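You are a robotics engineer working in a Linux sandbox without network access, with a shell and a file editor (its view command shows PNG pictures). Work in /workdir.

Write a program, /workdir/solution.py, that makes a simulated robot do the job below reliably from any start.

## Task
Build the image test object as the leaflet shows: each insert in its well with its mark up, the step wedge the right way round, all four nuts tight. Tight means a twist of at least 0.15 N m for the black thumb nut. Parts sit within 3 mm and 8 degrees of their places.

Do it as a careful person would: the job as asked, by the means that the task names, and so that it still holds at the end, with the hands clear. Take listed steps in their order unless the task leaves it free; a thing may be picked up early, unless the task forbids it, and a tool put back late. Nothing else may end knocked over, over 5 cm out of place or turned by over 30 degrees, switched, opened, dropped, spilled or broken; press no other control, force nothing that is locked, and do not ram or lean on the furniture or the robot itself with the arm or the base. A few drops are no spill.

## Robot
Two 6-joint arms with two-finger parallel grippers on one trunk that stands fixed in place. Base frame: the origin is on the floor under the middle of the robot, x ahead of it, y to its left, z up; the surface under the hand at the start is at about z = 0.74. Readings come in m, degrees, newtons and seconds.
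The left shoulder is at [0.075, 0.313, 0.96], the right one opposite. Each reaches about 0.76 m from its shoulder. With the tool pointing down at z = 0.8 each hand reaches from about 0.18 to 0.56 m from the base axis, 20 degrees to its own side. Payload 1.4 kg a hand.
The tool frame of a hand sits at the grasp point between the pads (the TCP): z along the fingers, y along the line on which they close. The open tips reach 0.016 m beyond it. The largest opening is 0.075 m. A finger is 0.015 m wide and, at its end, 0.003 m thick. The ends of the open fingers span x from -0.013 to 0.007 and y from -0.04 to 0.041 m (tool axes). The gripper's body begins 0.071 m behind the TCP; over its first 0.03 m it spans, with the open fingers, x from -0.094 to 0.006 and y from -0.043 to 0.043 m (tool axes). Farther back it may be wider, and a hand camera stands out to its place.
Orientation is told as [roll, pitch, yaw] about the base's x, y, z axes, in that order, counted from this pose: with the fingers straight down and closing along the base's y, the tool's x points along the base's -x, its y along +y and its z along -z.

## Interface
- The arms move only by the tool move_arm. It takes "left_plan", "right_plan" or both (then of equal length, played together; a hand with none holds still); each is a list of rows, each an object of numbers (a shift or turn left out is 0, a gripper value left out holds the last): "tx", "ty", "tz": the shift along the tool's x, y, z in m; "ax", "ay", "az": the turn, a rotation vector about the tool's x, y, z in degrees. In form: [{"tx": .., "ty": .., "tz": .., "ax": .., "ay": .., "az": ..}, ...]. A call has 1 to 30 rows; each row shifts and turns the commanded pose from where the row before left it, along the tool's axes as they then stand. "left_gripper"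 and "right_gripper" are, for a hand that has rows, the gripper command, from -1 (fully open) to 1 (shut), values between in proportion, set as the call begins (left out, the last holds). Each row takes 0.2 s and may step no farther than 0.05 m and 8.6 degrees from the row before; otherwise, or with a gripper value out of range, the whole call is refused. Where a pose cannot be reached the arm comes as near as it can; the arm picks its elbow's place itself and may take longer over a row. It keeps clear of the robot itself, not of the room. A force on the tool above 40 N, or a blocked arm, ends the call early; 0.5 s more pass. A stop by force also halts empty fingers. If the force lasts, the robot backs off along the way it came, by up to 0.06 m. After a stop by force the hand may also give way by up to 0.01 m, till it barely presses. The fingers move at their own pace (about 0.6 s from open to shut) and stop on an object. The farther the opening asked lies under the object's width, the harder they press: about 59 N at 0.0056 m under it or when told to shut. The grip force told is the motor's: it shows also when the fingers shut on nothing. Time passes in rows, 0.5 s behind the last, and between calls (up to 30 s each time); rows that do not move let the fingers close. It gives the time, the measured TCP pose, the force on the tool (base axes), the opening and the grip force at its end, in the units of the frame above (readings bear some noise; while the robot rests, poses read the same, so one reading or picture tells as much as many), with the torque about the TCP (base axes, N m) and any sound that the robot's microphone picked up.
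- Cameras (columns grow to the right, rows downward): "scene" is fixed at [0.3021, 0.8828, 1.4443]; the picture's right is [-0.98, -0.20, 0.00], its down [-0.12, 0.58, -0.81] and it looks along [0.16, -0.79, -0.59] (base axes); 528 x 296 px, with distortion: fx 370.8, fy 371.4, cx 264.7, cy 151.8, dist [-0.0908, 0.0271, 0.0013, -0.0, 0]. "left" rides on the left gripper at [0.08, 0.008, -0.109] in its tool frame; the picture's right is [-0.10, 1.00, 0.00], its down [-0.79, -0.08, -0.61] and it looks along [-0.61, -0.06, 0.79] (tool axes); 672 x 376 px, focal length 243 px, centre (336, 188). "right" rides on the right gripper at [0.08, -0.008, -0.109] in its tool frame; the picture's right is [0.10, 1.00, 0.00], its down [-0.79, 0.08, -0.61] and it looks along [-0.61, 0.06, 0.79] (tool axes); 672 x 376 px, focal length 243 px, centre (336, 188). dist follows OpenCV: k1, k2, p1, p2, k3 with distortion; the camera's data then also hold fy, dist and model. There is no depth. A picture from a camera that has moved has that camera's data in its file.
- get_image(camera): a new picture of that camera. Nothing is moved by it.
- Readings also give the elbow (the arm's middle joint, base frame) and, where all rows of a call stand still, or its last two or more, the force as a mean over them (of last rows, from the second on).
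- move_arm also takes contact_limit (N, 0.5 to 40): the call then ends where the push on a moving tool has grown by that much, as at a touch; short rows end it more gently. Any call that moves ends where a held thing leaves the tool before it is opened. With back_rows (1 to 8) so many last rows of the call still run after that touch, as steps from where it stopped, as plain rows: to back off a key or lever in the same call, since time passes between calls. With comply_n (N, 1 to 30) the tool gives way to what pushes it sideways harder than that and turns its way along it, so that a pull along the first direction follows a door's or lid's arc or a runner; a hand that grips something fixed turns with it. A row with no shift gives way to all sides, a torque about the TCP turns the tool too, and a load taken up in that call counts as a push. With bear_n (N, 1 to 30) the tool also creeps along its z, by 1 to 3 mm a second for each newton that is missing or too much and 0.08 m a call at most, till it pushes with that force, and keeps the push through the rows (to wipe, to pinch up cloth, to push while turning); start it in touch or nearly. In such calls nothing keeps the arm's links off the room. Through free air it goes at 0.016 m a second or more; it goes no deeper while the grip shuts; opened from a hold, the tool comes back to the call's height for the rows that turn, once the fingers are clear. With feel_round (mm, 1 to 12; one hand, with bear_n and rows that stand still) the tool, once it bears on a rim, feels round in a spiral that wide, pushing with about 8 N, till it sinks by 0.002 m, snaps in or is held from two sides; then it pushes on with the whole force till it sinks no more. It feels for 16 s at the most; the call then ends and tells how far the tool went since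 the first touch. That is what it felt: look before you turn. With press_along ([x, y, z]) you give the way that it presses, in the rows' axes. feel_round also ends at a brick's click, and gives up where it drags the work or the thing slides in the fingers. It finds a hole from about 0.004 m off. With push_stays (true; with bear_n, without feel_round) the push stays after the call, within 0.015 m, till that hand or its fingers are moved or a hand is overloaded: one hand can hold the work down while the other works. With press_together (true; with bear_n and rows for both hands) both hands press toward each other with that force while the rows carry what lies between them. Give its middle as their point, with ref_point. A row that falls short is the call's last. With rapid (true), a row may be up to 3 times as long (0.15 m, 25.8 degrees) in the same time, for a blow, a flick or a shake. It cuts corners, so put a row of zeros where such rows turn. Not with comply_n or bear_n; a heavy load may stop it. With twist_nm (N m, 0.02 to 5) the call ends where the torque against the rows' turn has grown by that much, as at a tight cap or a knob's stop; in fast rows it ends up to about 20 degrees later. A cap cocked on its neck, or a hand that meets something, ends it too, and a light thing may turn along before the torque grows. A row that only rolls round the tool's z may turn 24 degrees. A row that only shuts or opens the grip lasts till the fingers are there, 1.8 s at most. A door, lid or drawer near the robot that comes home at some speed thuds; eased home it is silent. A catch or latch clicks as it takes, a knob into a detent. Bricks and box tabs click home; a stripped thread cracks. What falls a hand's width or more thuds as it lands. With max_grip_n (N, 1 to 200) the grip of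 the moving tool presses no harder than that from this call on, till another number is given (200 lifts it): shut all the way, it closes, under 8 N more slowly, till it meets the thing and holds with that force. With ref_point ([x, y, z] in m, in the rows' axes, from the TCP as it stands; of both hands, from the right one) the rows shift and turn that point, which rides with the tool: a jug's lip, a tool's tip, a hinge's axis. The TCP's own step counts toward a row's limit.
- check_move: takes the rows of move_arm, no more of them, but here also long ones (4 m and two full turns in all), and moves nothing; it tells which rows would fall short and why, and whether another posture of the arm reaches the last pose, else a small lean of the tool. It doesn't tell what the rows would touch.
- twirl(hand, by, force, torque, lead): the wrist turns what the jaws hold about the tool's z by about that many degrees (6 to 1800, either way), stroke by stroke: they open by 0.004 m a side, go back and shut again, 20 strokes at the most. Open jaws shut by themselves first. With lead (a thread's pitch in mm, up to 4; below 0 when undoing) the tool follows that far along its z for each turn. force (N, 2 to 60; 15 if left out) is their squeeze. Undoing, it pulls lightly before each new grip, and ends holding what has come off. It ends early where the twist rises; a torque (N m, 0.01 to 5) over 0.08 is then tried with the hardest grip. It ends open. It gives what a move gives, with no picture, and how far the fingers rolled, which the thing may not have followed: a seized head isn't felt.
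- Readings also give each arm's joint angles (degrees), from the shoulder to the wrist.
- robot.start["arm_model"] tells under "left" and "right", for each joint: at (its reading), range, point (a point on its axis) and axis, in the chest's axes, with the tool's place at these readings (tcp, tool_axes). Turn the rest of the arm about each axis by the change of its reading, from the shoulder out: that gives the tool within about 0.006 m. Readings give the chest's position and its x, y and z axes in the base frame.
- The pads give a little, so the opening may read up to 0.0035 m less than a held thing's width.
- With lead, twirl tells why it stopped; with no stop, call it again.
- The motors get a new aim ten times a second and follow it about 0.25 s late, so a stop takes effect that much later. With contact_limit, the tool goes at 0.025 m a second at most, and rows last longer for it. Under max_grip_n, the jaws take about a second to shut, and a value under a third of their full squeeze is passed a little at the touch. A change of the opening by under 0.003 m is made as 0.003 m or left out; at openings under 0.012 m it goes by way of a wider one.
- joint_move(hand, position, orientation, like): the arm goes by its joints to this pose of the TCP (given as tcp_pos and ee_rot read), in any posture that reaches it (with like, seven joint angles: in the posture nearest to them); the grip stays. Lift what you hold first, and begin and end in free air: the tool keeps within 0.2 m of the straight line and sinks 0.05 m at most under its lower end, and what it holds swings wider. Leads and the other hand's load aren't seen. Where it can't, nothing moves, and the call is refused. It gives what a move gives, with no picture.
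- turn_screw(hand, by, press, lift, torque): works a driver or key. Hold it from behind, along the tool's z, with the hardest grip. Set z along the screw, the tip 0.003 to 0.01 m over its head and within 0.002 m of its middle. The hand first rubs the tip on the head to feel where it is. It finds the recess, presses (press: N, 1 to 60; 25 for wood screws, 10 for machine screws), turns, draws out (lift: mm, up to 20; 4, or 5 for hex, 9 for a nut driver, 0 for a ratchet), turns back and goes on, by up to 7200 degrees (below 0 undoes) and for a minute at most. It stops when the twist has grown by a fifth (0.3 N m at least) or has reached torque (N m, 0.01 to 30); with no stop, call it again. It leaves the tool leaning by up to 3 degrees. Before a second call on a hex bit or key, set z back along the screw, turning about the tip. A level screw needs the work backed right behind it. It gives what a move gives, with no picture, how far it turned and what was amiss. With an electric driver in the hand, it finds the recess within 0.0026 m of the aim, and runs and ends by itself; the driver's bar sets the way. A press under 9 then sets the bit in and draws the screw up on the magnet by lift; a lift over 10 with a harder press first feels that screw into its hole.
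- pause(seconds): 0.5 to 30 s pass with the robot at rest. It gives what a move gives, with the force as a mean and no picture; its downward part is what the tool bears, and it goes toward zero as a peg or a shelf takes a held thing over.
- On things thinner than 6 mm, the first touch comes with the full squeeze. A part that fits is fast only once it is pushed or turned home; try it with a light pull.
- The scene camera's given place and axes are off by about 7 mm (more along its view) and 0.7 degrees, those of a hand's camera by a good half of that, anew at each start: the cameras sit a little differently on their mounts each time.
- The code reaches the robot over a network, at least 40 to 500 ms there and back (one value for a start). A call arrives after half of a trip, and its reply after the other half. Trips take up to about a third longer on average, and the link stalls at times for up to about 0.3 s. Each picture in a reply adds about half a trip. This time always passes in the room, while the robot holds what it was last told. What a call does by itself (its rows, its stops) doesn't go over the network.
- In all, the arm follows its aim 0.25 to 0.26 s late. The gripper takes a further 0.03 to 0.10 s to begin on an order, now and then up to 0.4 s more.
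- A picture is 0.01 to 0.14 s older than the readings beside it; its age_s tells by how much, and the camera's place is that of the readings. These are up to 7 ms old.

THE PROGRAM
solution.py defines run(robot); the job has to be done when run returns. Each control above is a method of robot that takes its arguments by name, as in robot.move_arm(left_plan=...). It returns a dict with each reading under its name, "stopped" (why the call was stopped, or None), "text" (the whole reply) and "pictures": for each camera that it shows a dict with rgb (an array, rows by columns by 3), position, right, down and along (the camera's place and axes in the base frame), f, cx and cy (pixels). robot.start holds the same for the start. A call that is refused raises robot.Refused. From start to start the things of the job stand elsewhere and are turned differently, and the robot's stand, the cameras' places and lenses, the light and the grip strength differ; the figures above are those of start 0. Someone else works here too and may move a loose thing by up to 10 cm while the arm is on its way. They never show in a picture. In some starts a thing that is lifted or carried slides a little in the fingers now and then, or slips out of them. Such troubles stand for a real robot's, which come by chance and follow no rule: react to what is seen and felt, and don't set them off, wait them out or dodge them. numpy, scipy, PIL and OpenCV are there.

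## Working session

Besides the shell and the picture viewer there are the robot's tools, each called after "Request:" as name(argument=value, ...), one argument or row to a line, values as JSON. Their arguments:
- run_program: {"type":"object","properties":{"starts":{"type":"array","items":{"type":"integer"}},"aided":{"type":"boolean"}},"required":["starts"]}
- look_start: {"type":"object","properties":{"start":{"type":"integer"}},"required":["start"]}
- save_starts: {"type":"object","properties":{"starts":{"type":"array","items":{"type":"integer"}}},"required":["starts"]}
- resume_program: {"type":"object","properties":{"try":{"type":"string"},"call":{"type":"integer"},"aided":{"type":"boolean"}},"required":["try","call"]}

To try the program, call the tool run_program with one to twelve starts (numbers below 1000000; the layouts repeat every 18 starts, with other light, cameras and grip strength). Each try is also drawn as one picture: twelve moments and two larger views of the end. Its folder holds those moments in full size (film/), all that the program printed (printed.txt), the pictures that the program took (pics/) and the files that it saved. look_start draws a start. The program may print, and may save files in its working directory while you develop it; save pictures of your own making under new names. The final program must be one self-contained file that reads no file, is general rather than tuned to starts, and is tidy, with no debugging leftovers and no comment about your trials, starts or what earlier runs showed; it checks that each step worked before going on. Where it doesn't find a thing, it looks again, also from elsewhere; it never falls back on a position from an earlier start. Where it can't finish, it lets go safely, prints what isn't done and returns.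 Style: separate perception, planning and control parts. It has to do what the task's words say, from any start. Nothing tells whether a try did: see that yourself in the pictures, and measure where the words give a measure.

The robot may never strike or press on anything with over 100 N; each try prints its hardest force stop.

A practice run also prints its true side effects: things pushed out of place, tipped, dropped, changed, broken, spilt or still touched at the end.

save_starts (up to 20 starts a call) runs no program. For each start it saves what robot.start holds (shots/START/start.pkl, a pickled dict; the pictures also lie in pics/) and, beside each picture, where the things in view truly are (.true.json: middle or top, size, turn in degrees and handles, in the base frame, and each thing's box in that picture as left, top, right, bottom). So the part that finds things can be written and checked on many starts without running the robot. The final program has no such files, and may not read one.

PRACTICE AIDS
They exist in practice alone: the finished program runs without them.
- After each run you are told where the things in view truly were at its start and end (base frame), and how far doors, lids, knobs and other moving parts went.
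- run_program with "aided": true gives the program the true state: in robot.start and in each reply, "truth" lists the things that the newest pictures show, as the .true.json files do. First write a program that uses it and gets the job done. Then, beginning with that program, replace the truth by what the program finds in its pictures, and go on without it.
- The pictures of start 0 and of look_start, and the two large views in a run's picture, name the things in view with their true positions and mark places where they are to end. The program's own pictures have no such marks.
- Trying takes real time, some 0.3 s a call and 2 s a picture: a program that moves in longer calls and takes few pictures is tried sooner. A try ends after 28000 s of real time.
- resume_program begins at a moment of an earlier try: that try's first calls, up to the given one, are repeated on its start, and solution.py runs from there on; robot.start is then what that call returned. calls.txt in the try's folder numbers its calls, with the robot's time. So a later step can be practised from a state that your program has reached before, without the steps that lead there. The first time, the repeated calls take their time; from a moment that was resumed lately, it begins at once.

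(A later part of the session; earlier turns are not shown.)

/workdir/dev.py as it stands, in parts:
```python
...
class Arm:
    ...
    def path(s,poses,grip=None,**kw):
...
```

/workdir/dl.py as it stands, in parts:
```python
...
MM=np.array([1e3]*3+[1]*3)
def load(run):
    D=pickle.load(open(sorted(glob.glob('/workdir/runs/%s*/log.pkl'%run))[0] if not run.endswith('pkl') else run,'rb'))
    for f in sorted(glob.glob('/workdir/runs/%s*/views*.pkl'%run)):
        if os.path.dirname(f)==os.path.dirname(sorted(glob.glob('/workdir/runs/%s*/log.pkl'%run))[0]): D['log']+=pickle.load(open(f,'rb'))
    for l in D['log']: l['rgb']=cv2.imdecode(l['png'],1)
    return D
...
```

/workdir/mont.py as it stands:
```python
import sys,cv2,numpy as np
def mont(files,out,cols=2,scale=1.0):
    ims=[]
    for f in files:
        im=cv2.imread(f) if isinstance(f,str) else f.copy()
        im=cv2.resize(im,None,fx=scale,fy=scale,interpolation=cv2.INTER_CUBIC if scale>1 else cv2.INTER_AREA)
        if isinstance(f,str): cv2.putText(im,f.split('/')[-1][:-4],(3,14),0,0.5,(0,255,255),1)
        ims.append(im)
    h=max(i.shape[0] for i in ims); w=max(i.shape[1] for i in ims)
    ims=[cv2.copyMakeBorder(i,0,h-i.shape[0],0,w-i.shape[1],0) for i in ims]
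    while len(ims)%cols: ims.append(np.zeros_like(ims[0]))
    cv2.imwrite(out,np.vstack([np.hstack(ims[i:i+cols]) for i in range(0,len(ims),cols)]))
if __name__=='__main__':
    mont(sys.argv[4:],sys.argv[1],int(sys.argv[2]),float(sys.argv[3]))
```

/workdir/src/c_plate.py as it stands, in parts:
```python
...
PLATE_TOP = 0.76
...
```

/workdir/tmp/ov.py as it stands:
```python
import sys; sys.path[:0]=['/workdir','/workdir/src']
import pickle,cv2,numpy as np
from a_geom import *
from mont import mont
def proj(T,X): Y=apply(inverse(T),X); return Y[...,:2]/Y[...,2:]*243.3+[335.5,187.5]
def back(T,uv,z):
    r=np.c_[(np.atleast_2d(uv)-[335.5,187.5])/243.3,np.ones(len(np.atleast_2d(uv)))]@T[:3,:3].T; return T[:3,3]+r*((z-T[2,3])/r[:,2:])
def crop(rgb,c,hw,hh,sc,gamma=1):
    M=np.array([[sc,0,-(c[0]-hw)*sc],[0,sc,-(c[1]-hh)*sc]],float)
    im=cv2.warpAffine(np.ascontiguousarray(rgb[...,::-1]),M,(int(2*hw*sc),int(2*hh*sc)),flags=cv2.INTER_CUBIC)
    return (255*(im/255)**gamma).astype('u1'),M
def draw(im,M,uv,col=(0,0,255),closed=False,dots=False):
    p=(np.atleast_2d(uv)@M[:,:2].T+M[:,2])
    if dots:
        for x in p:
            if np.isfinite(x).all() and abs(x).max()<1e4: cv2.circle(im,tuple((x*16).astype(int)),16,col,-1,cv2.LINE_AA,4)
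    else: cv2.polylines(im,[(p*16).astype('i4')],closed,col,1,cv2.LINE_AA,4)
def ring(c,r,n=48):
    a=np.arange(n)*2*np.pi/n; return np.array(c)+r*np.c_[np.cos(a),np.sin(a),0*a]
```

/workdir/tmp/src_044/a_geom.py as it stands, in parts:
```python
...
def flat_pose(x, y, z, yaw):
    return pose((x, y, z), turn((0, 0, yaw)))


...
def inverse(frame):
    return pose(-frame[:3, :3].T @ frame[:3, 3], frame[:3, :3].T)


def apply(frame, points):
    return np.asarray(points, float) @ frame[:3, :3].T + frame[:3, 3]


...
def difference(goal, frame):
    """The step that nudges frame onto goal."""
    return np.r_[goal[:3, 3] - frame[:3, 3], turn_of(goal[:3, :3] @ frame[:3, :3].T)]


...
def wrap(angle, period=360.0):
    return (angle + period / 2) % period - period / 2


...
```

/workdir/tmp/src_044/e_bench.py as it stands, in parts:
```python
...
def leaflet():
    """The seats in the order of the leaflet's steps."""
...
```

Request:
run_program(
  starts=[1008,2017,3026,4035,5044,6053,7062,8071,9080,10089,11098,12107],
)

```text
start 1008: the program ran to its end; ended at 1221 s after 578 calls; force stops 0; side effects: none; picture: runs/044_start1008/film.png
truly, at the start (base frame, m): pink insert plate middle [0.534, 0.039, 0.766], turned 111.0 degrees; blue fibre insert middle [0.545, 0.29, 0.758], turned -90.0 degrees; yellow speck insert middle [0.649, 0.356, 0.758], turned -90.0 degrees; green mass insert middle [0.597, 0.224, 0.758], turned -90.0 degrees; green mass insert middle [0.649, 0.29, 0.758], turned -90.0 degrees; blue fibre insert middle [0.597, 0.356, 0.758], turned -90.0 degrees; yellow speck insert middle [0.545, 0.224, 0.758], turned -90.0 degrees; yellow speck insert middle [0.597, 0.29, 0.758], turned -90.0 degrees; green mass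 insert middle [0.545, 0.356, 0.758], turned -90.0 degrees; blue fibre insert middle [0.649, 0.224, 0.758], turned -90.0 degrees; step wedge middle [0.441, 0.254, 0.758], turned 0.0 degrees; clear cover plate middle [0.545, -0.176, 0.753], turned 0.0 degrees; red contrast plug middle [0.282, -0.231, 0.751], turned 0.0 degrees; white spacer middle [0.493, 0.356, 0.753], turned -90.0 degrees; white spacer middle [0.493, 0.29, 0.753], turned -90.0 degrees; white spacer middle [0.493, 0.224, 0.753], turned -90.0 degrees
truly, at the end (base frame, m): pink insert plate middle [0.354, -0.005, 0.766], turned 102.0 degrees; blue fibre insert middle [0.328, -0.065, 0.764], turned 100.0 degrees; yellow speck insert middle [0.401, -0.05, 0.764], turned -111.0 degrees; green mass insert middle [0.312, 0.008, 0.764], turned -168.0 degrees; green mass insert middle [0.394, -0.012, 0.764], turned -166.0 degrees; blue fibre insert middle [0.386, 0.025, 0.764], turned -69.0 degrees; yellow speck insert middle [0.32, -0.029, 0.764], turned -113.0 degrees; yellow speck insert middle [0.349, 0.017, 0.764], turned 177.0 degrees; green mass insert middle [0.364, -0.058, 0.764], turned 120.0 degrees; blue fibre insert middle [0.357, -0.02, 0.764], turned -75.0 degrees; step wedge middle [0.341, 0.053, 0.764], turned 102.0 degrees; clear cover plate middle [0.354, -0.006, 0.788], turned 102.0 degrees; red contrast plug middle [0.354, -0.006, 0.795], turned 12.0 degrees; white spacer middle [0.389, 0.09, 0.77], turned -132.0 degrees; white spacer middle [0.283, 0.068, 0.77], turned -150.0 degrees; white spacer middle [0.425, -0.078, 0.77], turned -111.0 degrees
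Trying again: the step wedge is not where it was.
Trying again: the nut is not where it was.
The test object is built and its nuts are tight.

start 2017: the program ran to its end; ended at 1187 s after 573 calls; force stops 0; side effects: none; picture: runs/044_start2017/film.png
truly, at the start (base frame, m): pink insert plate middle [0.485, 0.086, 0.766], turned -144.0 degrees; blue fibre insert middle [0.545, 0.34, 0.758], turned -90.0 degrees; yellow speck insert middle [0.649, 0.406, 0.758], turned -90.0 degrees; green mass insert middle [0.597, 0.274, 0.758], turned -90.0 degrees; green mass insert middle [0.649, 0.34, 0.758], turned -90.0 degrees; blue fibre insert middle [0.597, 0.406, 0.758], turned -90.0 degrees; yellow speck insert middle [0.545, 0.274, 0.758], turned -90.0 degrees; yellow speck insert middle [0.597, 0.34, 0.758], turned -90.0 degrees; green mass insert middle [0.545, 0.406, 0.758], turned -90.0 degrees; blue fibre insert middle [0.649, 0.274, 0.758], turned -90.0 degrees; step wedge middle [0.441, 0.304, 0.758], turned 0.0 degrees; clear cover plate middle [0.54, -0.125, 0.753], turned -2.0 degrees; red contrast plug middle [0.243, -0.199, 0.751], turned -148.0 degrees; white spacer middle [0.493, 0.406, 0.753], turned -90.0 degrees; white spacer middle [0.493, 0.34, 0.753], turned -90.0 degrees; white spacer middle [0.493, 0.274, 0.753], turned -90.0 degrees
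truly, at the end (base frame, m): pink insert plate middle [0.328, -0.014, 0.766], turned -93.0 degrees; blue fibre insert middle [0.368, 0.037, 0.764], turned -94.0 degrees; yellow speck insert middle [0.292, 0.042, 0.764], turned -169.0 degrees; green mass insert middle [0.365, -0.039, 0.764], turned -180.0 degrees; green mass insert middle [0.291, 0.003, 0.764], turned -147.0 degrees; blue fibre insert middle [0.289, -0.035, 0.764], turned 75.0 degrees; yellow speck insert middle [0.367, 0.0, 0.764], turned -168.0 degrees; yellow speck insert middle [0.326, -0.036, 0.764], turned -165.0 degrees; green mass insert middle [0.33, 0.039, 0.764], turned 161.0 degrees; blue fibre insert middle [0.328, 0.002, 0.764], turned -94.0 degrees; step wedge middle [0.325, -0.073, 0.764], turned -93.0 degrees; clear cover plate middle [0.327, -0.013, 0.788], turned 87.0 degrees; red contrast plug middle [0.326, -0.014, 0.795], turned -151.0 degrees; white spacer middle [0.269, -0.097, 0.77], turned -169.0 degrees; white spacer middle [0.377, -0.103, 0.77], turned 121.0 degrees; white spacer middle [0.279, 0.074, 0.77], turned -162.0 degrees
The test object is built and its nuts are tight.

start 3026: the program ran to its end; ended at 1307 s after 562 calls; force stops 0; side effects: none; picture: runs/044_start3026/film.png
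truly, at the start (base frame, m): pink insert plate middle [0.537, 0.061, 0.766], turned -179.0 degrees; blue fibre insert middle [0.545, 0.29, 0.758], turned -90.0 degrees; yellow speck insert middle [0.649, 0.356, 0.758], turned -90.0 degrees; green mass insert middle [0.597, 0.224, 0.758], turned -90.0 degrees; green mass insert middle [0.649, 0.29, 0.758], turned -90.0 degrees; blue fibre insert middle [0.597, 0.356, 0.758], turned -90.0 degrees; yellow speck insert middle [0.545, 0.224, 0.758], turned -90.0 degrees; yellow speck insert middle [0.597, 0.29, 0.758], turned -90.0 degrees; green mass insert middle [0.545, 0.356, 0.758], turned -90.0 degrees; blue fibre insert middle [0.649, 0.224, 0.758], turned -90.0 degrees; step wedge middle [0.441, 0.254, 0.758], turned 0.0 degrees; clear cover plate middle [0.529, -0.175, 0.753], turned 5.0 degrees; red contrast plug middle [0.436, -0.292, 0.755], turned -85.0 degrees; white spacer middle [0.493, 0.356, 0.753], turned -90.0 degrees; white spacer middle [0.493, 0.29, 0.753], turned -90.0 degrees; white spacer middle [0.493, 0.224, 0.753], turned -90.0 degrees
truly, at the end (base frame, m): pink insert plate middle [0.352, 0.002, 0.766], turned 102.0 degrees; blue fibre insert middle [0.327, -0.059, 0.764], turned 101.0 degrees; yellow speck insert middle [0.401, -0.044, 0.764], turned -114.0 degrees; green mass insert middle [0.31, 0.015, 0.764], turned -167.0 degrees; green mass insert middle [0.393, -0.007, 0.764], turned -167.0 degrees; blue fibre insert middle [0.385, 0.031, 0.764], turned -80.0 degrees; yellow speck insert middle [0.319, -0.022, 0.764], turned 175.0 degrees; yellow speck insert middle [0.348, 0.023, 0.764], turned 173.0 degrees; green mass insert middle [0.364, -0.051, 0.764], turned -20.0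 degrees; blue fibre insert middle [0.356, -0.014, 0.764], turned -79.0 degrees; step wedge middle [0.34, 0.06, 0.764], turned 102.0 degrees; clear cover plate middle [0.353, 0.002, 0.788], turned 102.0 degrees; red contrast plug middle [0.352, 0.002, 0.795], turned -14.0 degrees; white spacer middle [0.388, 0.097, 0.77], turned -137.0 degrees; white spacer middle [0.282, 0.075, 0.77], turned -132.0 degrees; white spacer middle [0.423, -0.071, 0.77], turned -131.0 degrees
Trying again: the yellow insert is not where it was.
The test object is built and its nuts are tight.

start 4035: the program ran to its end; ended at 1224 s after 582 calls; force stops 0; side effects: none; picture: runs/044_start4035/film.png
truly, at the start (base frame, m): pink insert plate middle [0.456, -0.005, 0.766], turned 179.0 degrees; blue fibre insert middle [0.545, 0.29, 0.758], turned -90.0 degrees; yellow speck insert middle [0.649, 0.356, 0.758], turned -90.0 degrees; green mass insert middle [0.597, 0.224, 0.758], turned -90.0 degrees; green mass insert middle [0.649, 0.29, 0.758], turned -90.0 degrees; blue fibre insert middle [0.597, 0.356, 0.758], turned -90.0 degrees; yellow speck insert middle [0.545, 0.224, 0.758], turned -90.0 degrees; yellow speck insert middle [0.597, 0.29, 0.758], turned -90.0 degrees; green mass insert middle [0.545, 0.356, 0.758], turned -90.0 degrees; blue fibre insert middle [0.649, 0.224, 0.758], turned -90.0 degrees; step wedge middle [0.441, 0.254, 0.758], turned 0.0 degrees; clear cover plate middle [0.545, -0.176, 0.753], turned 0.0 degrees; red contrast plug middle [0.253, -0.242, 0.751], turned 144.0 degrees; white spacer middle [0.493, 0.356, 0.753], turned -90.0 degrees; white spacer middle [0.493, 0.29, 0.753], turned -90.0 degrees; white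 spacer middle [0.493, 0.224, 0.753], turned -90.0 degrees
truly, at the end (base frame, m): pink insert plate middle [0.338, 0.001, 0.766], turned 101.0 degrees; blue fibre insert middle [0.311, -0.06, 0.764], turned 101.0 degrees; yellow speck insert middle [0.385, -0.046, 0.764], turned -117.0 degrees; green mass insert middle [0.296, 0.015, 0.764], turned -169.0 degrees; green mass insert middle [0.378, -0.008, 0.764], turned -161.0 degrees; blue fibre insert middle [0.371, 0.029, 0.764], turned -80.0 degrees; yellow speck insert middle [0.303, -0.023, 0.764], turned -113.0 degrees; yellow speck insert middle [0.333, 0.022, 0.764], turned 173.0 degrees; green mass insert middle [0.349, -0.052, 0.764], turned -115.0 degrees; blue fibre insert middle [0.341, -0.015, 0.764], turned -77.0 degrees; step wedge middle [0.327, 0.058, 0.764], turned 101.0 degrees; clear cover plate middle [0.338, 0.002, 0.788], turned -79.0 degrees; red contrast plug middle [0.338, 0.002, 0.795], turned 102.0 degrees; white spacer middle [0.375, 0.095, 0.77], turned -133.0 degrees; white spacer middle [0.268, 0.075, 0.77], turned -150.0 degrees; white spacer middle [0.407, -0.073, 0.77], turned -146.0 degrees
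Trying again: the step wedge is not where it was.
The test object is built and its nuts are tight.

start 5044: the program ran to its end; ended at 1329 s after 605 calls; force stops 0; side effects: none; picture: runs/044_start5044/film.png
truly, at the start (base frame, m): pink insert plate middle [0.463, 0.134, 0.766], turned 98.0 degrees; blue fibre insert middle [0.545, 0.39, 0.758], turned -90.0 degrees; yellow speck insert middle [0.649, 0.456, 0.758], turned -90.0 degrees; green mass insert middle [0.597, 0.324, 0.758], turned -90.0 degrees; green mass insert middle [0.649, 0.39, 0.758], turned -90.0 degrees; blue fibre insert middle [0.597, 0.456, 0.758], turned -90.0 degrees; yellow speck insert middle [0.545, 0.324, 0.758], turned -90.0 degrees; yellow speck insert middle [0.597, 0.39, 0.758], turned -90.0 degrees; green mass insert middle [0.545, 0.456, 0.758], turned -90.0 degrees; blue fibre insert middle [0.649, 0.324, 0.758], turned -90.0 degrees; step wedge middle [0.441, 0.354, 0.758], turned 0.0 degrees; clear cover plate middle [0.556, -0.079, 0.753], turned -4.0 degrees; red contrast plug middle [0.35, -0.17, 0.751], turned -40.0 degrees; white spacer middle [0.493, 0.456, 0.753], turned -90.0 degrees; white spacer middle [0.493, 0.39, 0.753], turned -90.0 degrees; white spacer middle [0.493, 0.324, 0.753], turned -90.0 degrees
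truly, at the end (base frame, m): pink insert plate middle [0.331, -0.023, 0.766], turned 88.0 degrees; blue fibre insert middle [0.291, -0.076, 0.764], turned -96.0 degrees; yellow speck insert middle [0.368, -0.078, 0.764], turned -120.0 degrees; green mass insert middle [0.294, 0.0, 0.764], turned 179.0 degrees; green mass insert middle [0.329, -0.077, 0.764], turned 176.0 degrees; blue fibre insert middle [0.369, -0.002, 0.764], turned -86.0 degrees; yellow speck insert middle [0.293, -0.038, 0.764], turned -127.0 degrees; yellow speck insert middle [0.331, -0.001, 0.764], turned -126.0 degrees; green mass insert middle [0.368, -0.04, 0.764], turned -126.0 degrees; blue fibre insert middle [0.33, -0.039, 0.764], turned -95.0 degrees; step wedge middle [0.333, 0.036, 0.764], turned 89.0 degrees; clear cover plate middle [0.33, -0.023, 0.788], turned -92.0 degrees; red contrast plug middle [0.33, -0.024, 0.795], turned -24.0 degrees; white spacer middle [0.387, 0.061, 0.77], turned -127.0 degrees; white spacer middle [0.279, 0.064, 0.77], turned -146.0 degrees; white spacer middle [0.382, -0.111, 0.77], turned -146.0 degrees
Trying again: the blue insert is not where it was.
Trying again: the nut is not tight yet.
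The test object is built and its nuts are tight.

start 6053: the program ran to its end; ended at 1166 s after 570 calls; force stops 0; side effects: none; picture: runs/044_start6053/film.png
truly, at the start (base frame, m): pink insert plate middle [0.462, -0.017, 0.766], turned 108.0 degrees; blue fibre insert middle [0.545, 0.24, 0.758], turned -90.0 degrees; yellow speck insert middle [0.649, 0.306, 0.758], turned -90.0 degrees; green mass insert middle [0.597, 0.174, 0.758], turned -90.0 degrees; green mass insert middle [0.649, 0.24, 0.758], turned -90.0 degrees; blue fibre insert middle [0.597, 0.306, 0.758], turned -90.0 degrees; yellow speck insert middle [0.545, 0.174, 0.758], turned -90.0 degrees; yellow speck insert middle [0.597, 0.24, 0.758], turned -90.0 degrees; green mass insert middle [0.545, 0.306, 0.758], turned -90.0 degrees; blue fibre insert middle [0.649, 0.174, 0.758], turned -90.0 degrees; step wedge middle [0.441, 0.204, 0.758], turned 0.0 degrees; clear cover plate middle [0.545, -0.226, 0.753], turned 0.0 degrees; red contrast plug middle [0.282, -0.229, 0.751], turned 0.0 degrees; white spacer middle [0.493, 0.306, 0.753], turned -90.0 degrees; white spacer middle [0.493, 0.24, 0.753], turned -90.0 degrees; white spacer middle [0.493, 0.174, 0.753], turned -90.0 degrees
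truly, at the end (base frame, m): pink insert plate middle [0.331, 0.001, 0.766], turned 101.0 degrees; blue fibre insert middle [0.304, -0.059, 0.764], turned 99.0 degrees; yellow speck insert middle [0.379, -0.044, 0.764], turned -114.0 degrees; green mass insert middle [0.29, 0.015, 0.764], turned -157.0 degrees; green mass insert middle [0.371, -0.007, 0.764], turned -169.0 degrees; blue fibre insert middle [0.364, 0.03, 0.764], turned -79.0 degrees; yellow speck insert middle [0.296, -0.021, 0.764], turned 177.0 degrees; yellow speck insert middle [0.326, 0.022, 0.764], turned 173.0 degrees; green mass insert middle [0.341, -0.051, 0.764], turned -113.0 degrees; blue fibre insert middle [0.334, -0.015, 0.764], turned -77.0 degrees; step wedge middle [0.32, 0.059, 0.764], turned 101.0 degrees; clear cover plate middle [0.331, 0.001, 0.788], turned 101.0 degrees; red contrast plug middle [0.331, 0.001, 0.795], turned -46.0 degrees; white spacer middle [0.368, 0.096, 0.77], turned -116.0 degrees; white spacer middle [0.261, 0.076, 0.77], turned -151.0 degrees; white spacer middle [0.4, -0.073, 0.77], turned -132.0 degrees
Trying again: the green insert is not where it was.
The test object is built and its nuts are tight.

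start 7062: the program ran to its end; ended at 1369 s after 616 calls; force stops 0; side effects: none; picture: runs/044_start7062/film.png
truly, at the start (base frame, m): pink insert plate middle [0.504, 0.044, 0.766], turned -93.0 degrees; blue fibre insert middle [0.551, 0.277, 0.758], turned -91.0 degrees; yellow speck insert middle [0.656, 0.34, 0.758], turned -91.0 degrees; green mass insert middle [0.601, 0.21, 0.758], turned -91.0 degrees; green mass insert middle [0.655, 0.274, 0.758], turned -91.0 degrees; blue fibre insert middle [0.604, 0.342, 0.758], turned -91.0 degrees; yellow speck insert middle [0.549, 0.211, 0.758], turned -91.0 degrees; yellow speck insert middle [0.603, 0.276, 0.758], turned -91.0 degrees; green mass insert middle [0.552, 0.343, 0.758], turned -91.0 degrees; blue fibre insert middle [0.653, 0.208, 0.758], turned -91.0 degrees; step wedge middle [0.446, 0.243, 0.758], turned -1.0 degrees; clear cover plate middle [0.561, -0.168, 0.753], turned -1.0 degrees; red contrast plug middle [0.33, -0.184, 0.751], turned 27.0 degrees; white spacer middle [0.501, 0.344, 0.753], turned -91.0 degrees; white spacer middle [0.499, 0.278, 0.753], turned -91.0 degrees; white spacer middle [0.497, 0.212, 0.753], turned -91.0 degrees
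truly, at the end (base frame, m): pink insert plate middle [0.335, -0.026, 0.766], turned -91.0 degrees; blue fibre insert middle [0.374, 0.028, 0.764], turned -92.0 degrees; yellow speck insert middle [0.297, 0.029, 0.764], turned -162.0 degrees; green mass insert middle [0.372, -0.048, 0.764], turned -165.0 degrees; green mass insert middle [0.297, -0.009, 0.764], turned -163.0 degrees; blue fibre insert middle [0.296, -0.047, 0.764], turned 93.0 degrees; yellow speck insert middle [0.373, -0.011, 0.764], turned -19.0 degrees; yellow speck insert middle [0.334, -0.048, 0.764], turned -163.0 degrees; green mass insert middle [0.336, 0.028, 0.764], turned -110.0 degrees; blue fibre insert middle [0.335, -0.01, 0.764], turned -84.0 degrees; step wedge middle [0.333, -0.085, 0.764], turned -91.0 degrees; clear cover plate middle [0.334, -0.026, 0.788], turned 89.0 degrees; red contrast plug middle [0.334, -0.027, 0.795], turned 28.0 degrees; white spacer middle [0.279, -0.11, 0.77], turned -164.0 degrees; white spacer middle [0.388, -0.113, 0.77], turned -128.0 degrees; white spacer middle [0.283, 0.062, 0.77], turned -124.0 degrees
Trying again: the yellow insert is not where it was.
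Trying again: the fingers missed the spacer.
Trying again: the spacer is not where it was.
The test object is built and its nuts are tight.

start 8071: the program ran to its end; ended at 1245 s after 600 calls; force stops 0; side effects: none; picture: runs/044_start8071/film.png
truly, at the start (base frame, m): pink insert plate middle [0.478, -0.064, 0.766], turned -81.0 degrees; blue fibre insert middle [0.545, 0.19, 0.758], turned -90.0 degrees; yellow speck insert middle [0.649, 0.256, 0.758], turned -90.0 degrees; green mass insert middle [0.597, 0.124, 0.758], turned -90.0 degrees; green mass insert middle [0.649, 0.19, 0.758], turned -90.0 degrees; blue fibre insert middle [0.597, 0.256, 0.758], turned -90.0 degrees; yellow speck insert middle [0.545, 0.124, 0.758], turned -90.0 degrees; yellow speck insert middle [0.597, 0.19, 0.758], turned -90.0 degrees; green mass insert middle [0.545, 0.256, 0.758], turned -90.0 degrees; blue fibre insert middle [0.649, 0.124, 0.758], turned -90.0 degrees; step wedge middle [0.441, 0.154, 0.758], turned 0.0 degrees; clear cover plate middle [0.545, -0.276, 0.753], turned 0.0 degrees; red contrast plug middle [0.319, -0.384, 0.751], turned 58.0 degrees; white spacer middle [0.493, 0.256, 0.753], turned -90.0 degrees; white spacer middle [0.493, 0.19, 0.753], turned -90.0 degrees; white spacer middle [0.493, 0.124, 0.753], turned -90.0 degrees
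truly, at the end (base frame, m): pink insert plate middle [0.345, -0.001, 0.766], turned -81.0 degrees; blue fibre insert middle [0.374, 0.059, 0.764], turned -82.0 degrees; yellow speck insert middle [0.299, 0.046, 0.764], turned -152.0 degrees; green mass insert middle [0.386, -0.017, 0.764], turned -159.0 degrees; green mass insert middle [0.305, 0.008, 0.764], turned -156.0 degrees; blue fibre insert middle [0.311, -0.029, 0.764], turned 100.0 degrees; yellow speck insert middle [0.38, 0.021, 0.764], turned -10.0 degrees; yellow speck insert middle [0.349, -0.023, 0.764], turned -154.0 degrees; green mass insert middle [0.337, 0.053, 0.764], turned 112.0 degrees; blue fibre insert middle [0.343, 0.014, 0.764], turned -81.0 degrees; step wedge middle [0.355, -0.059, 0.764], turned -81.0 degrees; clear cover plate middle [0.344, -0.001, 0.788], turned 99.0 degrees; red contrast plug middle [0.345, -0.002, 0.795], turned 83.0 degrees; white spacer middle [0.305, -0.095, 0.77], turned 169.0 degrees; white spacer middle [0.413, -0.078, 0.77], turned -137.0 degrees; white spacer middle [0.278, 0.076, 0.77], turned -177.0 degrees
Trying again: the step wedge did not go in.
The test object is built and its nuts are tight.

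start 9080: the program ran to its end; ended at 1352 s after 595 calls; force stops 0; side effects: none; picture: runs/044_start9080/film.png
truly, at the start (base frame, m): pink insert plate middle [0.457, -0.084, 0.766], turned -162.0 degrees; blue fibre insert middle [0.547, 0.166, 0.758], turned -86.0 degrees; yellow speck insert middle [0.646, 0.239, 0.758], turned -86.0 degrees; green mass insert middle [0.604, 0.104, 0.758], turned -86.0 degrees; green mass insert middle [0.651, 0.174, 0.758], turned -86.0 degrees; blue fibre insert middle [0.594, 0.236, 0.758], turned -86.0 degrees; yellow speck insert middle [0.552, 0.1, 0.758], turned -86.0 degrees; yellow speck insert middle [0.599, 0.17, 0.758], turned -86.0 degrees; green mass insert middle [0.542, 0.232, 0.758], turned -86.0 degrees; blue fibre insert middle [0.655, 0.108, 0.758], turned -86.0 degrees; step wedge middle [0.446, 0.123, 0.758], turned 4.0 degrees; clear cover plate middle [0.545, -0.276, 0.753], turned 0.0 degrees; red contrast plug middle [0.304, -0.333, 0.751], turned -118.0 degrees; white spacer middle [0.49, 0.228, 0.753], turned -86.0 degrees; white spacer middle [0.495, 0.162, 0.753], turned -86.0 degrees; white spacer middle [0.5, 0.096, 0.753], turned -86.0 degrees
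truly, at the end (base frame, m): pink insert plate middle [0.324, -0.023, 0.766], turned -91.0 degrees; blue fibre insert middle [0.363, 0.031, 0.764], turned -94.0 degrees; yellow speck insert middle [0.287, 0.032, 0.764], turned -161.0 degrees; green mass insert middle [0.361, -0.046, 0.764], turned -155.0 degrees; green mass insert middle [0.286, -0.006, 0.764], turned -158.0 degrees; blue fibre insert middle [0.285, -0.043, 0.764], turned -93.0 degrees; yellow speck insert middle [0.362, -0.007, 0.764], turned -22.0 degrees; yellow speck insert middle [0.323, -0.044, 0.764], turned -166.0 degrees; green mass insert middle [0.325, 0.032, 0.764], turned -34.0 degrees; blue fibre insert middle [0.325, -0.007, 0.764], turned -91.0 degrees; step wedge middle [0.322, -0.082, 0.764], turned -92.0 degrees; clear cover plate middle [0.323, -0.024, 0.788], turned 88.0 degrees; red contrast plug middle [0.323, -0.024, 0.795], turned -83.0 degrees; white spacer middle [0.268, -0.107, 0.77], turned -141.0 degrees; white spacer middle [0.376, -0.11, 0.77], turned 147.0 degrees; white spacer middle [0.272, 0.064, 0.77], turned -51.0 degrees
The test object is built and its nuts are tight.

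start 10089: the program ran to its end; ended at 1247 s after 584 calls; force stops 0; side effects: none; picture: runs/044_start10089/film.png
truly, at the start (base frame, m): pink insert plate middle [0.467, -0.003, 0.766], turned -78.0 degrees; blue fibre insert middle [0.545, 0.24, 0.758], turned -90.0 degrees; yellow speck insert middle [0.649, 0.306, 0.758], turned -90.0 degrees; green mass insert middle [0.597, 0.174, 0.758], turned -90.0 degrees; green mass insert middle [0.649, 0.24, 0.758], turned -90.0 degrees; blue fibre insert middle [0.597, 0.306, 0.758], turned -90.0 degrees; yellow speck insert middle [0.545, 0.174, 0.758], turned -90.0 degrees; yellow speck insert middle [0.597, 0.24, 0.758], turned -90.0 degrees; green mass insert middle [0.545, 0.306, 0.758], turned -90.0 degrees; blue fibre insert middle [0.649, 0.174, 0.758], turned -90.0 degrees; step wedge middle [0.441, 0.204, 0.758], turned 0.0 degrees; clear cover plate middle [0.551, -0.211, 0.753], turned -2.0 degrees; red contrast plug middle [0.444, -0.315, 0.755], turned -92.0 degrees; white spacer middle [0.493, 0.306, 0.753], turned -90.0 degrees; white spacer middle [0.493, 0.24, 0.753], turned -90.0 degrees; white spacer middle [0.493, 0.174, 0.753], turned -90.0 degrees
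truly, at the end (base frame, m): pink insert plate middle [0.351, -0.002, 0.766], turned -78.0 degrees; blue fibre insert middle [0.376, 0.058, 0.764], turned -85.0 degrees; yellow speck insert middle [0.302, 0.043, 0.764], turned -149.0 degrees; green mass insert middle [0.393, -0.015, 0.764], turned -114.0 degrees; green mass insert middle [0.31, 0.006, 0.764], turned -169.0 degrees; blue fibre insert middle [0.318, -0.031, 0.764], turned -77.0 degrees; yellow speck insert middle [0.384, 0.022, 0.764], turned -148.0 degrees; yellow speck insert middle [0.355, -0.023, 0.764], turned -150.0 degrees; green mass insert middle [0.34, 0.051, 0.764], turned 115.0 degrees; blue fibre insert middle [0.348, 0.014, 0.764], turned -76.0 degrees; step wedge middle [0.363, -0.06, 0.764], turned -78.0 degrees; clear cover plate middle [0.351, -0.002, 0.788], turned 102.0 degrees; red contrast plug middle [0.351, -0.002, 0.795], turned -62.0 degrees; white spacer middle [0.316, -0.098, 0.77], turned -96.0 degrees; white spacer middle [0.422, -0.075, 0.77], turned -136.0 degrees; white spacer middle [0.279, 0.071, 0.77], turned -110.0 degrees
The test object is built and its nuts are tight.

start 11098: the program ran to its end; ended at 1373 s after 585 calls; force stops 0; side effects: none; picture: runs/044_start11098/film.png
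truly, at the start (base frame, m): pink insert plate middle [0.45, -0.059, 0.766], turned 86.0 degrees; blue fibre insert middle [0.545, 0.19, 0.758], turned -90.0 degrees; yellow speck insert middle [0.649, 0.256, 0.758], turned -90.0 degrees; green mass insert middle [0.597, 0.124, 0.758], turned -90.0 degrees; green mass insert middle [0.649, 0.19, 0.758], turned -90.0 degrees; blue fibre insert middle [0.597, 0.256, 0.758], turned -90.0 degrees; yellow speck insert middle [0.545, 0.124, 0.758], turned -90.0 degrees; yellow speck insert middle [0.597, 0.19, 0.758], turned -90.0 degrees; green mass insert middle [0.545, 0.256, 0.758], turned -90.0 degrees; blue fibre insert middle [0.649, 0.124, 0.758], turned -90.0 degrees; step wedge middle [0.441, 0.154, 0.758], turned 0.0 degrees; clear cover plate middle [0.55, -0.277, 0.753], turned 3.0 degrees; red contrast plug middle [0.323, -0.352, 0.751], turned -147.0 degrees; white spacer middle [0.493, 0.256, 0.753], turned -90.0 degrees; white spacer middle [0.493, 0.19, 0.753], turned -90.0 degrees; white spacer middle [0.493, 0.124, 0.753], turned -90.0 degrees
truly, at the end (base frame, m): pink insert plate middle [0.326, -0.005, 0.766], turned 96.0 degrees; blue fibre insert middle [0.295, -0.063, 0.764], turned 91.0 degrees; yellow speck insert middle [0.37, -0.056, 0.764], turned -120.0 degrees; green mass insert middle [0.286, 0.012, 0.764], turned -154.0 degrees; green mass insert middle [0.366, -0.017, 0.764], turned -140.0 degrees; blue fibre insert middle [0.362, 0.021, 0.764], turned -77.0 degrees; yellow speck insert middle [0.29, -0.025, 0.764], turned -54.0 degrees; yellow speck insert middle [0.325, 0.016, 0.764], turned 177.0 degrees; green mass insert middle [0.332, -0.06, 0.764], turned 109.0 degrees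; blue fibre insert middle [0.329, -0.022, 0.764], turned -84.0 degrees; step wedge middle [0.32, 0.053, 0.764], turned 96.0 degrees; clear cover plate middle [0.327, -0.006, 0.788], turned -84.0 degrees; red contrast plug middle [0.327, -0.006, 0.795], turned -68.0 degrees; white spacer middle [0.372, 0.085, 0.77], turned -120.0 degrees; white spacer middle [0.265, 0.075, 0.77], turned -139.0 degrees; white spacer middle [0.388, -0.086, 0.77], turned -173.0 degrees
Trying again: stopped in row 7 (right hand): the held thing left the tool.
The test object is built and its nuts are tight.

start 12107: the program ran to its end; ended at 1194 s after 575 calls; force stops 0; side effects: none; picture: runs/044_start12107/film.png
truly, at the start (base frame, m): pink insert plate middle [0.472, 0.034, 0.766], turned -105.0 degrees; blue fibre insert middle [0.545, 0.29, 0.758], turned -90.0 degrees; yellow speck insert middle [0.649, 0.356, 0.758], turned -90.0 degrees; green mass insert middle [0.597, 0.224, 0.758], turned -90.0 degrees; green mass insert middle [0.649, 0.29, 0.758], turned -90.0 degrees; blue fibre insert middle [0.597, 0.356, 0.758], turned -90.0 degrees; yellow speck insert middle [0.545, 0.224, 0.758], turned -90.0 degrees; yellow speck insert middle [0.597, 0.29, 0.758], turned -90.0 degrees; green mass insert middle [0.545, 0.356, 0.758], turned -90.0 degrees; blue fibre insert middle [0.649, 0.224, 0.758], turned -90.0 degrees; step wedge middle [0.441, 0.254, 0.758], turned 0.0 degrees; clear cover plate middle [0.545, -0.176, 0.753], turned 0.0 degrees; red contrast plug middle [0.345, -0.203, 0.751], turned 143.0 degrees; white spacer middle [0.493, 0.356, 0.753], turned -90.0 degrees; white spacer middle [0.493, 0.29, 0.753], turned -90.0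 degrees; white spacer middle [0.493, 0.224, 0.753], turned -90.0 degrees
truly, at the end (base frame, m): pink insert plate middle [0.333, -0.005, 0.766], turned -82.0 degrees; blue fibre insert middle [0.363, 0.054, 0.764], turned -80.0 degrees; yellow speck insert middle [0.288, 0.043, 0.764], turned -156.0 degrees; green mass insert middle [0.374, -0.022, 0.764], turned -139.0 degrees; green mass insert middle [0.294, 0.005, 0.764], turned -170.0 degrees; blue fibre insert middle [0.298, -0.032, 0.764], turned 94.0 degrees; yellow speck insert middle [0.369, 0.016, 0.764], turned 135.0 degrees; yellow speck insert middle [0.336, -0.027, 0.764], turned -154.0 degrees; green mass insert middle [0.325, 0.048, 0.764], turned -120.0 degrees; blue fibre insert middle [0.33, 0.01, 0.764], turned -77.0 degrees; step wedge middle [0.341, -0.064, 0.764], turned -82.0 degrees; clear cover plate middle [0.333, -0.006, 0.788], turned 97.0 degrees; red contrast plug middle [0.333, -0.006, 0.795], turned -154.0 degrees; white spacer middle [0.29, -0.098, 0.77], turned -154.0 degrees; white spacer middle [0.397, -0.083, 0.77], turned -153.0 degrees; white spacer middle [0.269, 0.073, 0.77], turned -134.0 degrees
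The test object is built and its nuts are tight.
```

```bash
cd /workdir; cat tmp/u1.py tmp/u2.py | head -50; ls runs/044_start11098 runs/044_start11098/film; grep -n "left the tool" -B6 -A14 runs/044_start11098/calls.txt | cut -c1-200
```

```text
import sys,glob,cv2,json,numpy as np
sys.path.insert(0,'tmp')
from ov import mont
# u1 RUN cols scale a b [step]: the try's own pictures number a..b
fs=sorted(glob.glob('runs/%s*/pics/*.png'%sys.argv[1])); sc=float(sys.argv[3]); a,b=int(sys.argv[4]),int(sys.argv[5]); ims=[]
fs=[f for f in fs if a<=int(f.split('/')[-1].split('_')[0])<=b][::int(sys.argv[6]) if len(sys.argv)>6 else 1]
for f in fs:
    im=cv2.resize(cv2.imread(f),None,fx=sc,fy=sc,interpolation=cv2.INTER_AREA); j=json.load(open(f[:-3]+'json'))
    cv2.putText(im,f.split('/')[-1][:5]+' %.2f %.2f %.2f'%tuple(j['position']),(3,12),0,.4,(255,255,0)); ims.append(im)
mont(ims,'tmp/m.png',int(sys.argv[2]),1)
import sys,glob,cv2,json,numpy as np
sys.path.insert(0,'tmp')
from ov import mont
# u2 RUN cols scale halfwidth n...: middle of the try's own pictures
sc=float(sys.argv[3]); hw=int(sys.argv[4]); ims=[]
for n in sys.argv[5:]:
    f=glob.glob('runs/%s*/pics/%03d_*.png'%(sys.argv[1],int(n)))[0]
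    im=cv2.resize(cv2.imread(f)[:min(376,2*hw),max(0,346-hw):346+hw],None,fx=sc,fy=sc,interpolation=cv2.INTER_AREA); j=json.load(open(f[:-3]+'json'))
    cv2.putText(im,f.split('/')[-1][:5]+' %.2f %.2f %.2f'%tuple(j['position']),(3,12),0,.4,(255,255,0)); ims.append(im)
mont(ims,'tmp/m.png',int(sys.argv[2]),1)
runs/044_start11098:
calls.txt
film
film.png
pics
printed.txt
solution.py

runs/044_start11098/film:
00_0s.png
01_44s.png
02_85s.png
03_151s.png
04_227s.png
05_320s.png
06_498s.png
07_691s.png
08_898s.png
09_1049s.png
10_1225s.png
11_1373s.png
```

View /workdir/runs/044_start11098/film.png

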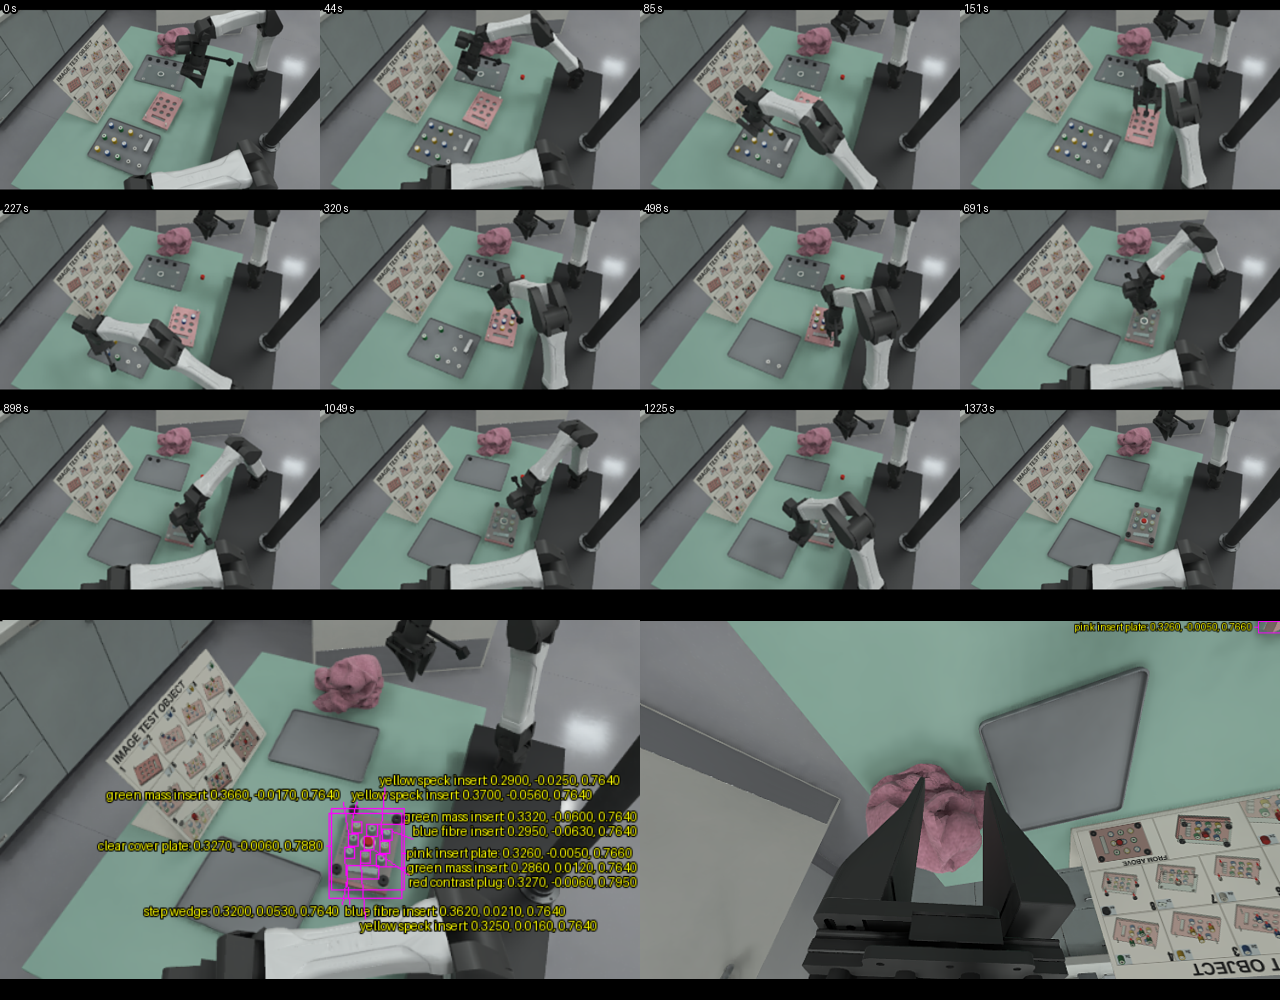

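```bash
cd /workdir; sed -n 330,336p runs/044_start11098/calls.txt | cut -c1-200; cat tmp/t1.py; ls runs/044_start11098/pics | wc -l; ls runs/044_start11098/pics | tail -4
```

```text
330 759.4 s move_arm
331 761.4 s move_arm
332 761.8 s get_image
333 763.1 s joint_move
334 767.2 s move_arm
335 767.6 s get_image
336 770.3 s move_arm
from dl import *
import json
# t1 RUN kind nfilled n...: find a fallen part in a try's own pictures
K={k.name.split()[0][:4]:k for k in KINDS}; k=K[sys.argv[2]]; ims=[]
for n in sys.argv[4:]:
    f=glob.glob('runs/%s*/pics/%03d_*.png'%(sys.argv[1],int(n)))[0]; j=json.load(open(f[:-3]+'json')); j['rgb']=cv2.imread(f)[:,:,::-1]
    cam=pose(j['position'],orthonormal(np.array([j['right'],j['down'],j['along']]).T)); v=View(j,cam); v=View(j,cam,colour_gains(v))
    b=Bench(); b.filled=b.seats[:int(sys.argv[3])]; fit=b.track_plate(v,.2)
    if not fit: print(n,'no plate'); continue
    b.plate=levelled(fit.pose,PLATE_TOP); v.camera=b.plate@inverse(fit.pose)@cam
    v=v.without([apply(b.plate@s.frame,s.kind.corners) for s in b.filled],1); t=time.time(); S=b.sightings(v,k,b.plate[:3,3],.1,True)
    for s in S:
        P=inverse(b.plate)@s.pose; print(n,'q%.2f c%.2f'%(s.quality,s.colour),P[:3,3]*1e3,'lean %.0f toward %.0f'%(lean_of(P),bearing(P[:3,2])),'%.1fs'%(time.time()-t))
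    if not S: print(n,'none')
224
630_right.json
630_right.png
637_right.json
637_right.png
```

```bash
cd /workdir; cat > tmp/u3.py <<'E'
import sys,glob,cv2,json,numpy as np
sys.path.insert(0,'tmp')
from ov import mont
# u3 RUN: the last own picture of each try of a run
ims=[]
for d in sorted(glob.glob('runs/%s_*'%sys.argv[1])):
    f=sorted(glob.glob(d+'/pics/*.png'),key=lambda f:int(f.split('/')[-1].split('_')[0]))[-1]
    im=cv2.resize(cv2.imread(f)[:330,90:600],None,fx=.75,fy=.75,interpolation=cv2.INTER_AREA)
    cv2.putText(im,d[9:],(3,12),0,.45,(255,255,0)); ims.append(im)
mont(ims,'tmp/m.png',4,1)
E
python3 tmp/u3.py 044
```

```text
(no output)
```

View /workdir/tmp/m.png

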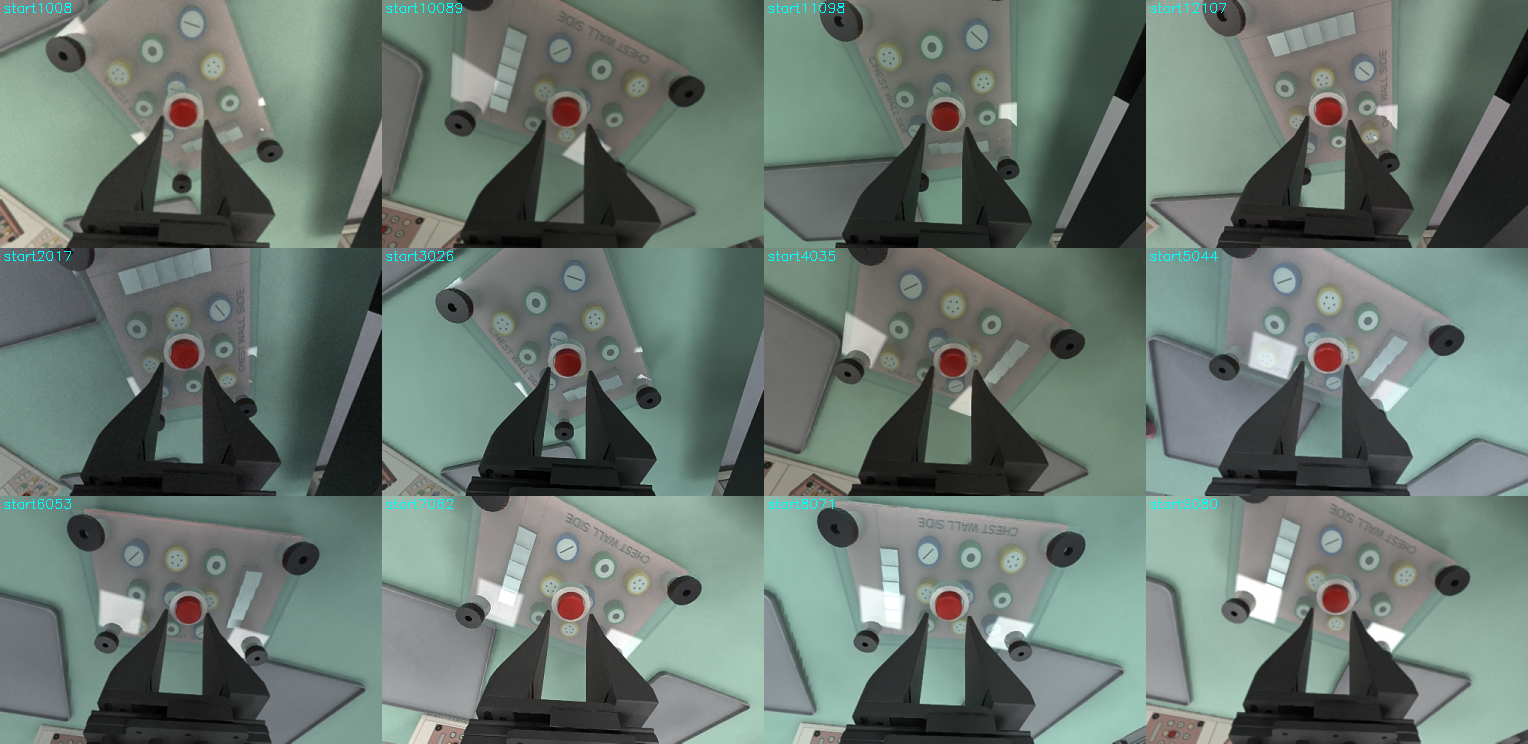

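```bash
cd /workdir; cat > tmp/h3.py <<'E'
from dl import *
import collections
S=leaflet()[:9]; tot=collections.Counter(); cnt=collections.Counter()
for d in sorted(sum([glob.glob('runs/%s*'%a) for a in sys.argv[1:]],[])):
    L=sum([pickle.load(open(f,'rb')) for f in sorted(glob.glob(d+'/views*.pkl'))],[])
    ck=[int(l.split('call')[1].split()[0]) for l in open(d+'/dev.txt') if 'CHECKPOINT' in l]
    if len(ck)<21: continue
    ser=[[] for _ in S]
    for l in L:
        T=l['truth'] or []; tp=[t for t in T if 'insert plate' in t['name']]
        if not tp: continue
        P=flat_pose(*tp[0]['centre'][:2],PLATE_TOP,tp[0]['yaw'])
        for t in T:
            if t['name'].endswith('insert') and abs(t['centre'][2]-.764)<.001:
                p=apply(inverse(P),t['centre']); i=int(np.argmin([np.linalg.norm(s.frame[:2,3]-p[:2]) for s in S]))
                if np.linalg.norm(S[i].frame[:2,3]-p[:2])<.005: ser[i].append((l['call'],t['yaw']-tp[0]['yaw']))
    out=[]
    for i,s in enumerate(ser):
        if not s: continue
        c,y=np.array(s).T; y0=wrap(y[0],S[i].kind.symmetry) if S[i].kind.symmetry else 0; y=wrap(y-y[0])+y0
        at=[y[c<=ck[k]][-1] if (c<=ck[k]).any() else y[0] for k in (9,10,14,15,16,17,18,19,20)]
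        for name,a,b in zip('ins wedge spacers cover n1 n2 n3 n4 plug'.split(),[y[0]]+at,at): tot[name]+=(b-a)**2; cnt[name]+=1
        if i<6: tot['put']+=y0**2; cnt['put']+=1
        if abs(y[-1])>5: out.append('%d:'%i+','.join('%.0f'%a for a in [y[0]]+at))
    print(d[5:],*out)
print({k:round((tot[k]/cnt[k])**.5,1) for k in tot})
E
./r h3 036 037
```

```text
036_start10
036_start11 2:2,2,2,2,2,3,4,10,12,12 6:0,0,0,0,0,1,2,7,8,8
036_start12 2:2,2,2,2,2,5,5,6,6,6
036_start7
036_start8 6:0,0,0,0,0,-2,-4,-6,-7,-6 8:0,0,0,0,0,0,2,-6,-7,-7
037_start13
037_start14
037_start15 2:-3,-3,-3,-3,-3,-3,3,6,7,7 3:-1,-1,-1,-1,-1,-1,2,10,11,11
037_start17 6:0,0,0,0,0,7,6,7,7,7
037_start9
{'ins': np.float64(0.0), 'wedge': np.float64(0.1), 'spacers': np.float64(0.1), 'cover': np.float64(0.0), 'n1': np.float64(1.9), 'n2': np.float64(1.7), 'n3': np.float64(2.2), 'n4': np.float64(1.0), 'plug': np.float64(0.3), 'put': np.float64(1.3)}
```

```bash
cd /workdir; cat > tmp/h4.py <<'E'
from dl import *
import collections
S=leaflet()[:9]; R=collections.defaultdict(list)
for d in sorted(sum([glob.glob('runs/%s*'%a) for a in sys.argv[1:]],[])):
    L=sum([pickle.load(open(f,'rb')) for f in sorted(glob.glob(d+'/views*.pkl'))],[]); M=pickle.load(open(d+'/log.pkl','rb'))['moves']
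    prev=None
    for l in L:
        T=l['truth'] or []; tp=[t for t in T if 'insert plate' in t['name']]
        if not tp: continue
        P=flat_pose(*tp[0]['centre'][:2],PLATE_TOP,tp[0]['yaw']); Y={}
        for t in T:
            if t['name'].endswith('insert') and abs(t['centre'][2]-.764)<.001:
                p=apply(inverse(P),t['centre']); i=int(np.argmin([np.linalg.norm(s.frame[:2,3]-p[:2]) for s in S])); Y[i]=t['yaw']-tp[0]['yaw']
        if prev:
            ms=[m for m in M if prev[0]<m['call']<l['call']]; ns=sum('twist_nm' in m['k'] and bool(m['k'].get('rapid')) for m in ms)
            what='run' if ns else 'tight' if any('twist_nm' in m['k'] for m in ms) else 'screw' if any('screw' in m['tag'] for m in ms) else 'other'
            dy=[wrap(Y[i]-prev[1][i]) for i in Y if i in prev[1]]
            if dy:
                R[what].append(max(map(abs,dy)))
                if what=='run' and max(map(abs,dy))>3.5: print(d[5:],prev[0],ms[-1]['k'].keys().__iter__().__next__()[:1],ns,np.round(dy),(difference(P,prev[2])*MM)[[0,1,5]].round(1))
        prev=(l['call'],Y,P)
print({k:(len(v),round(float(np.mean(v)),2),round(float(max(v)),1)) for k,v in R.items()})
E
./r h4 036 037
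```

```text
{'other': (819, 0.01, 2.0), 'screw': (54, 2.56, 9.0), 'run': (41, 0.73, 1.0), 'tight': (41, 0.27, 1.0)}
```

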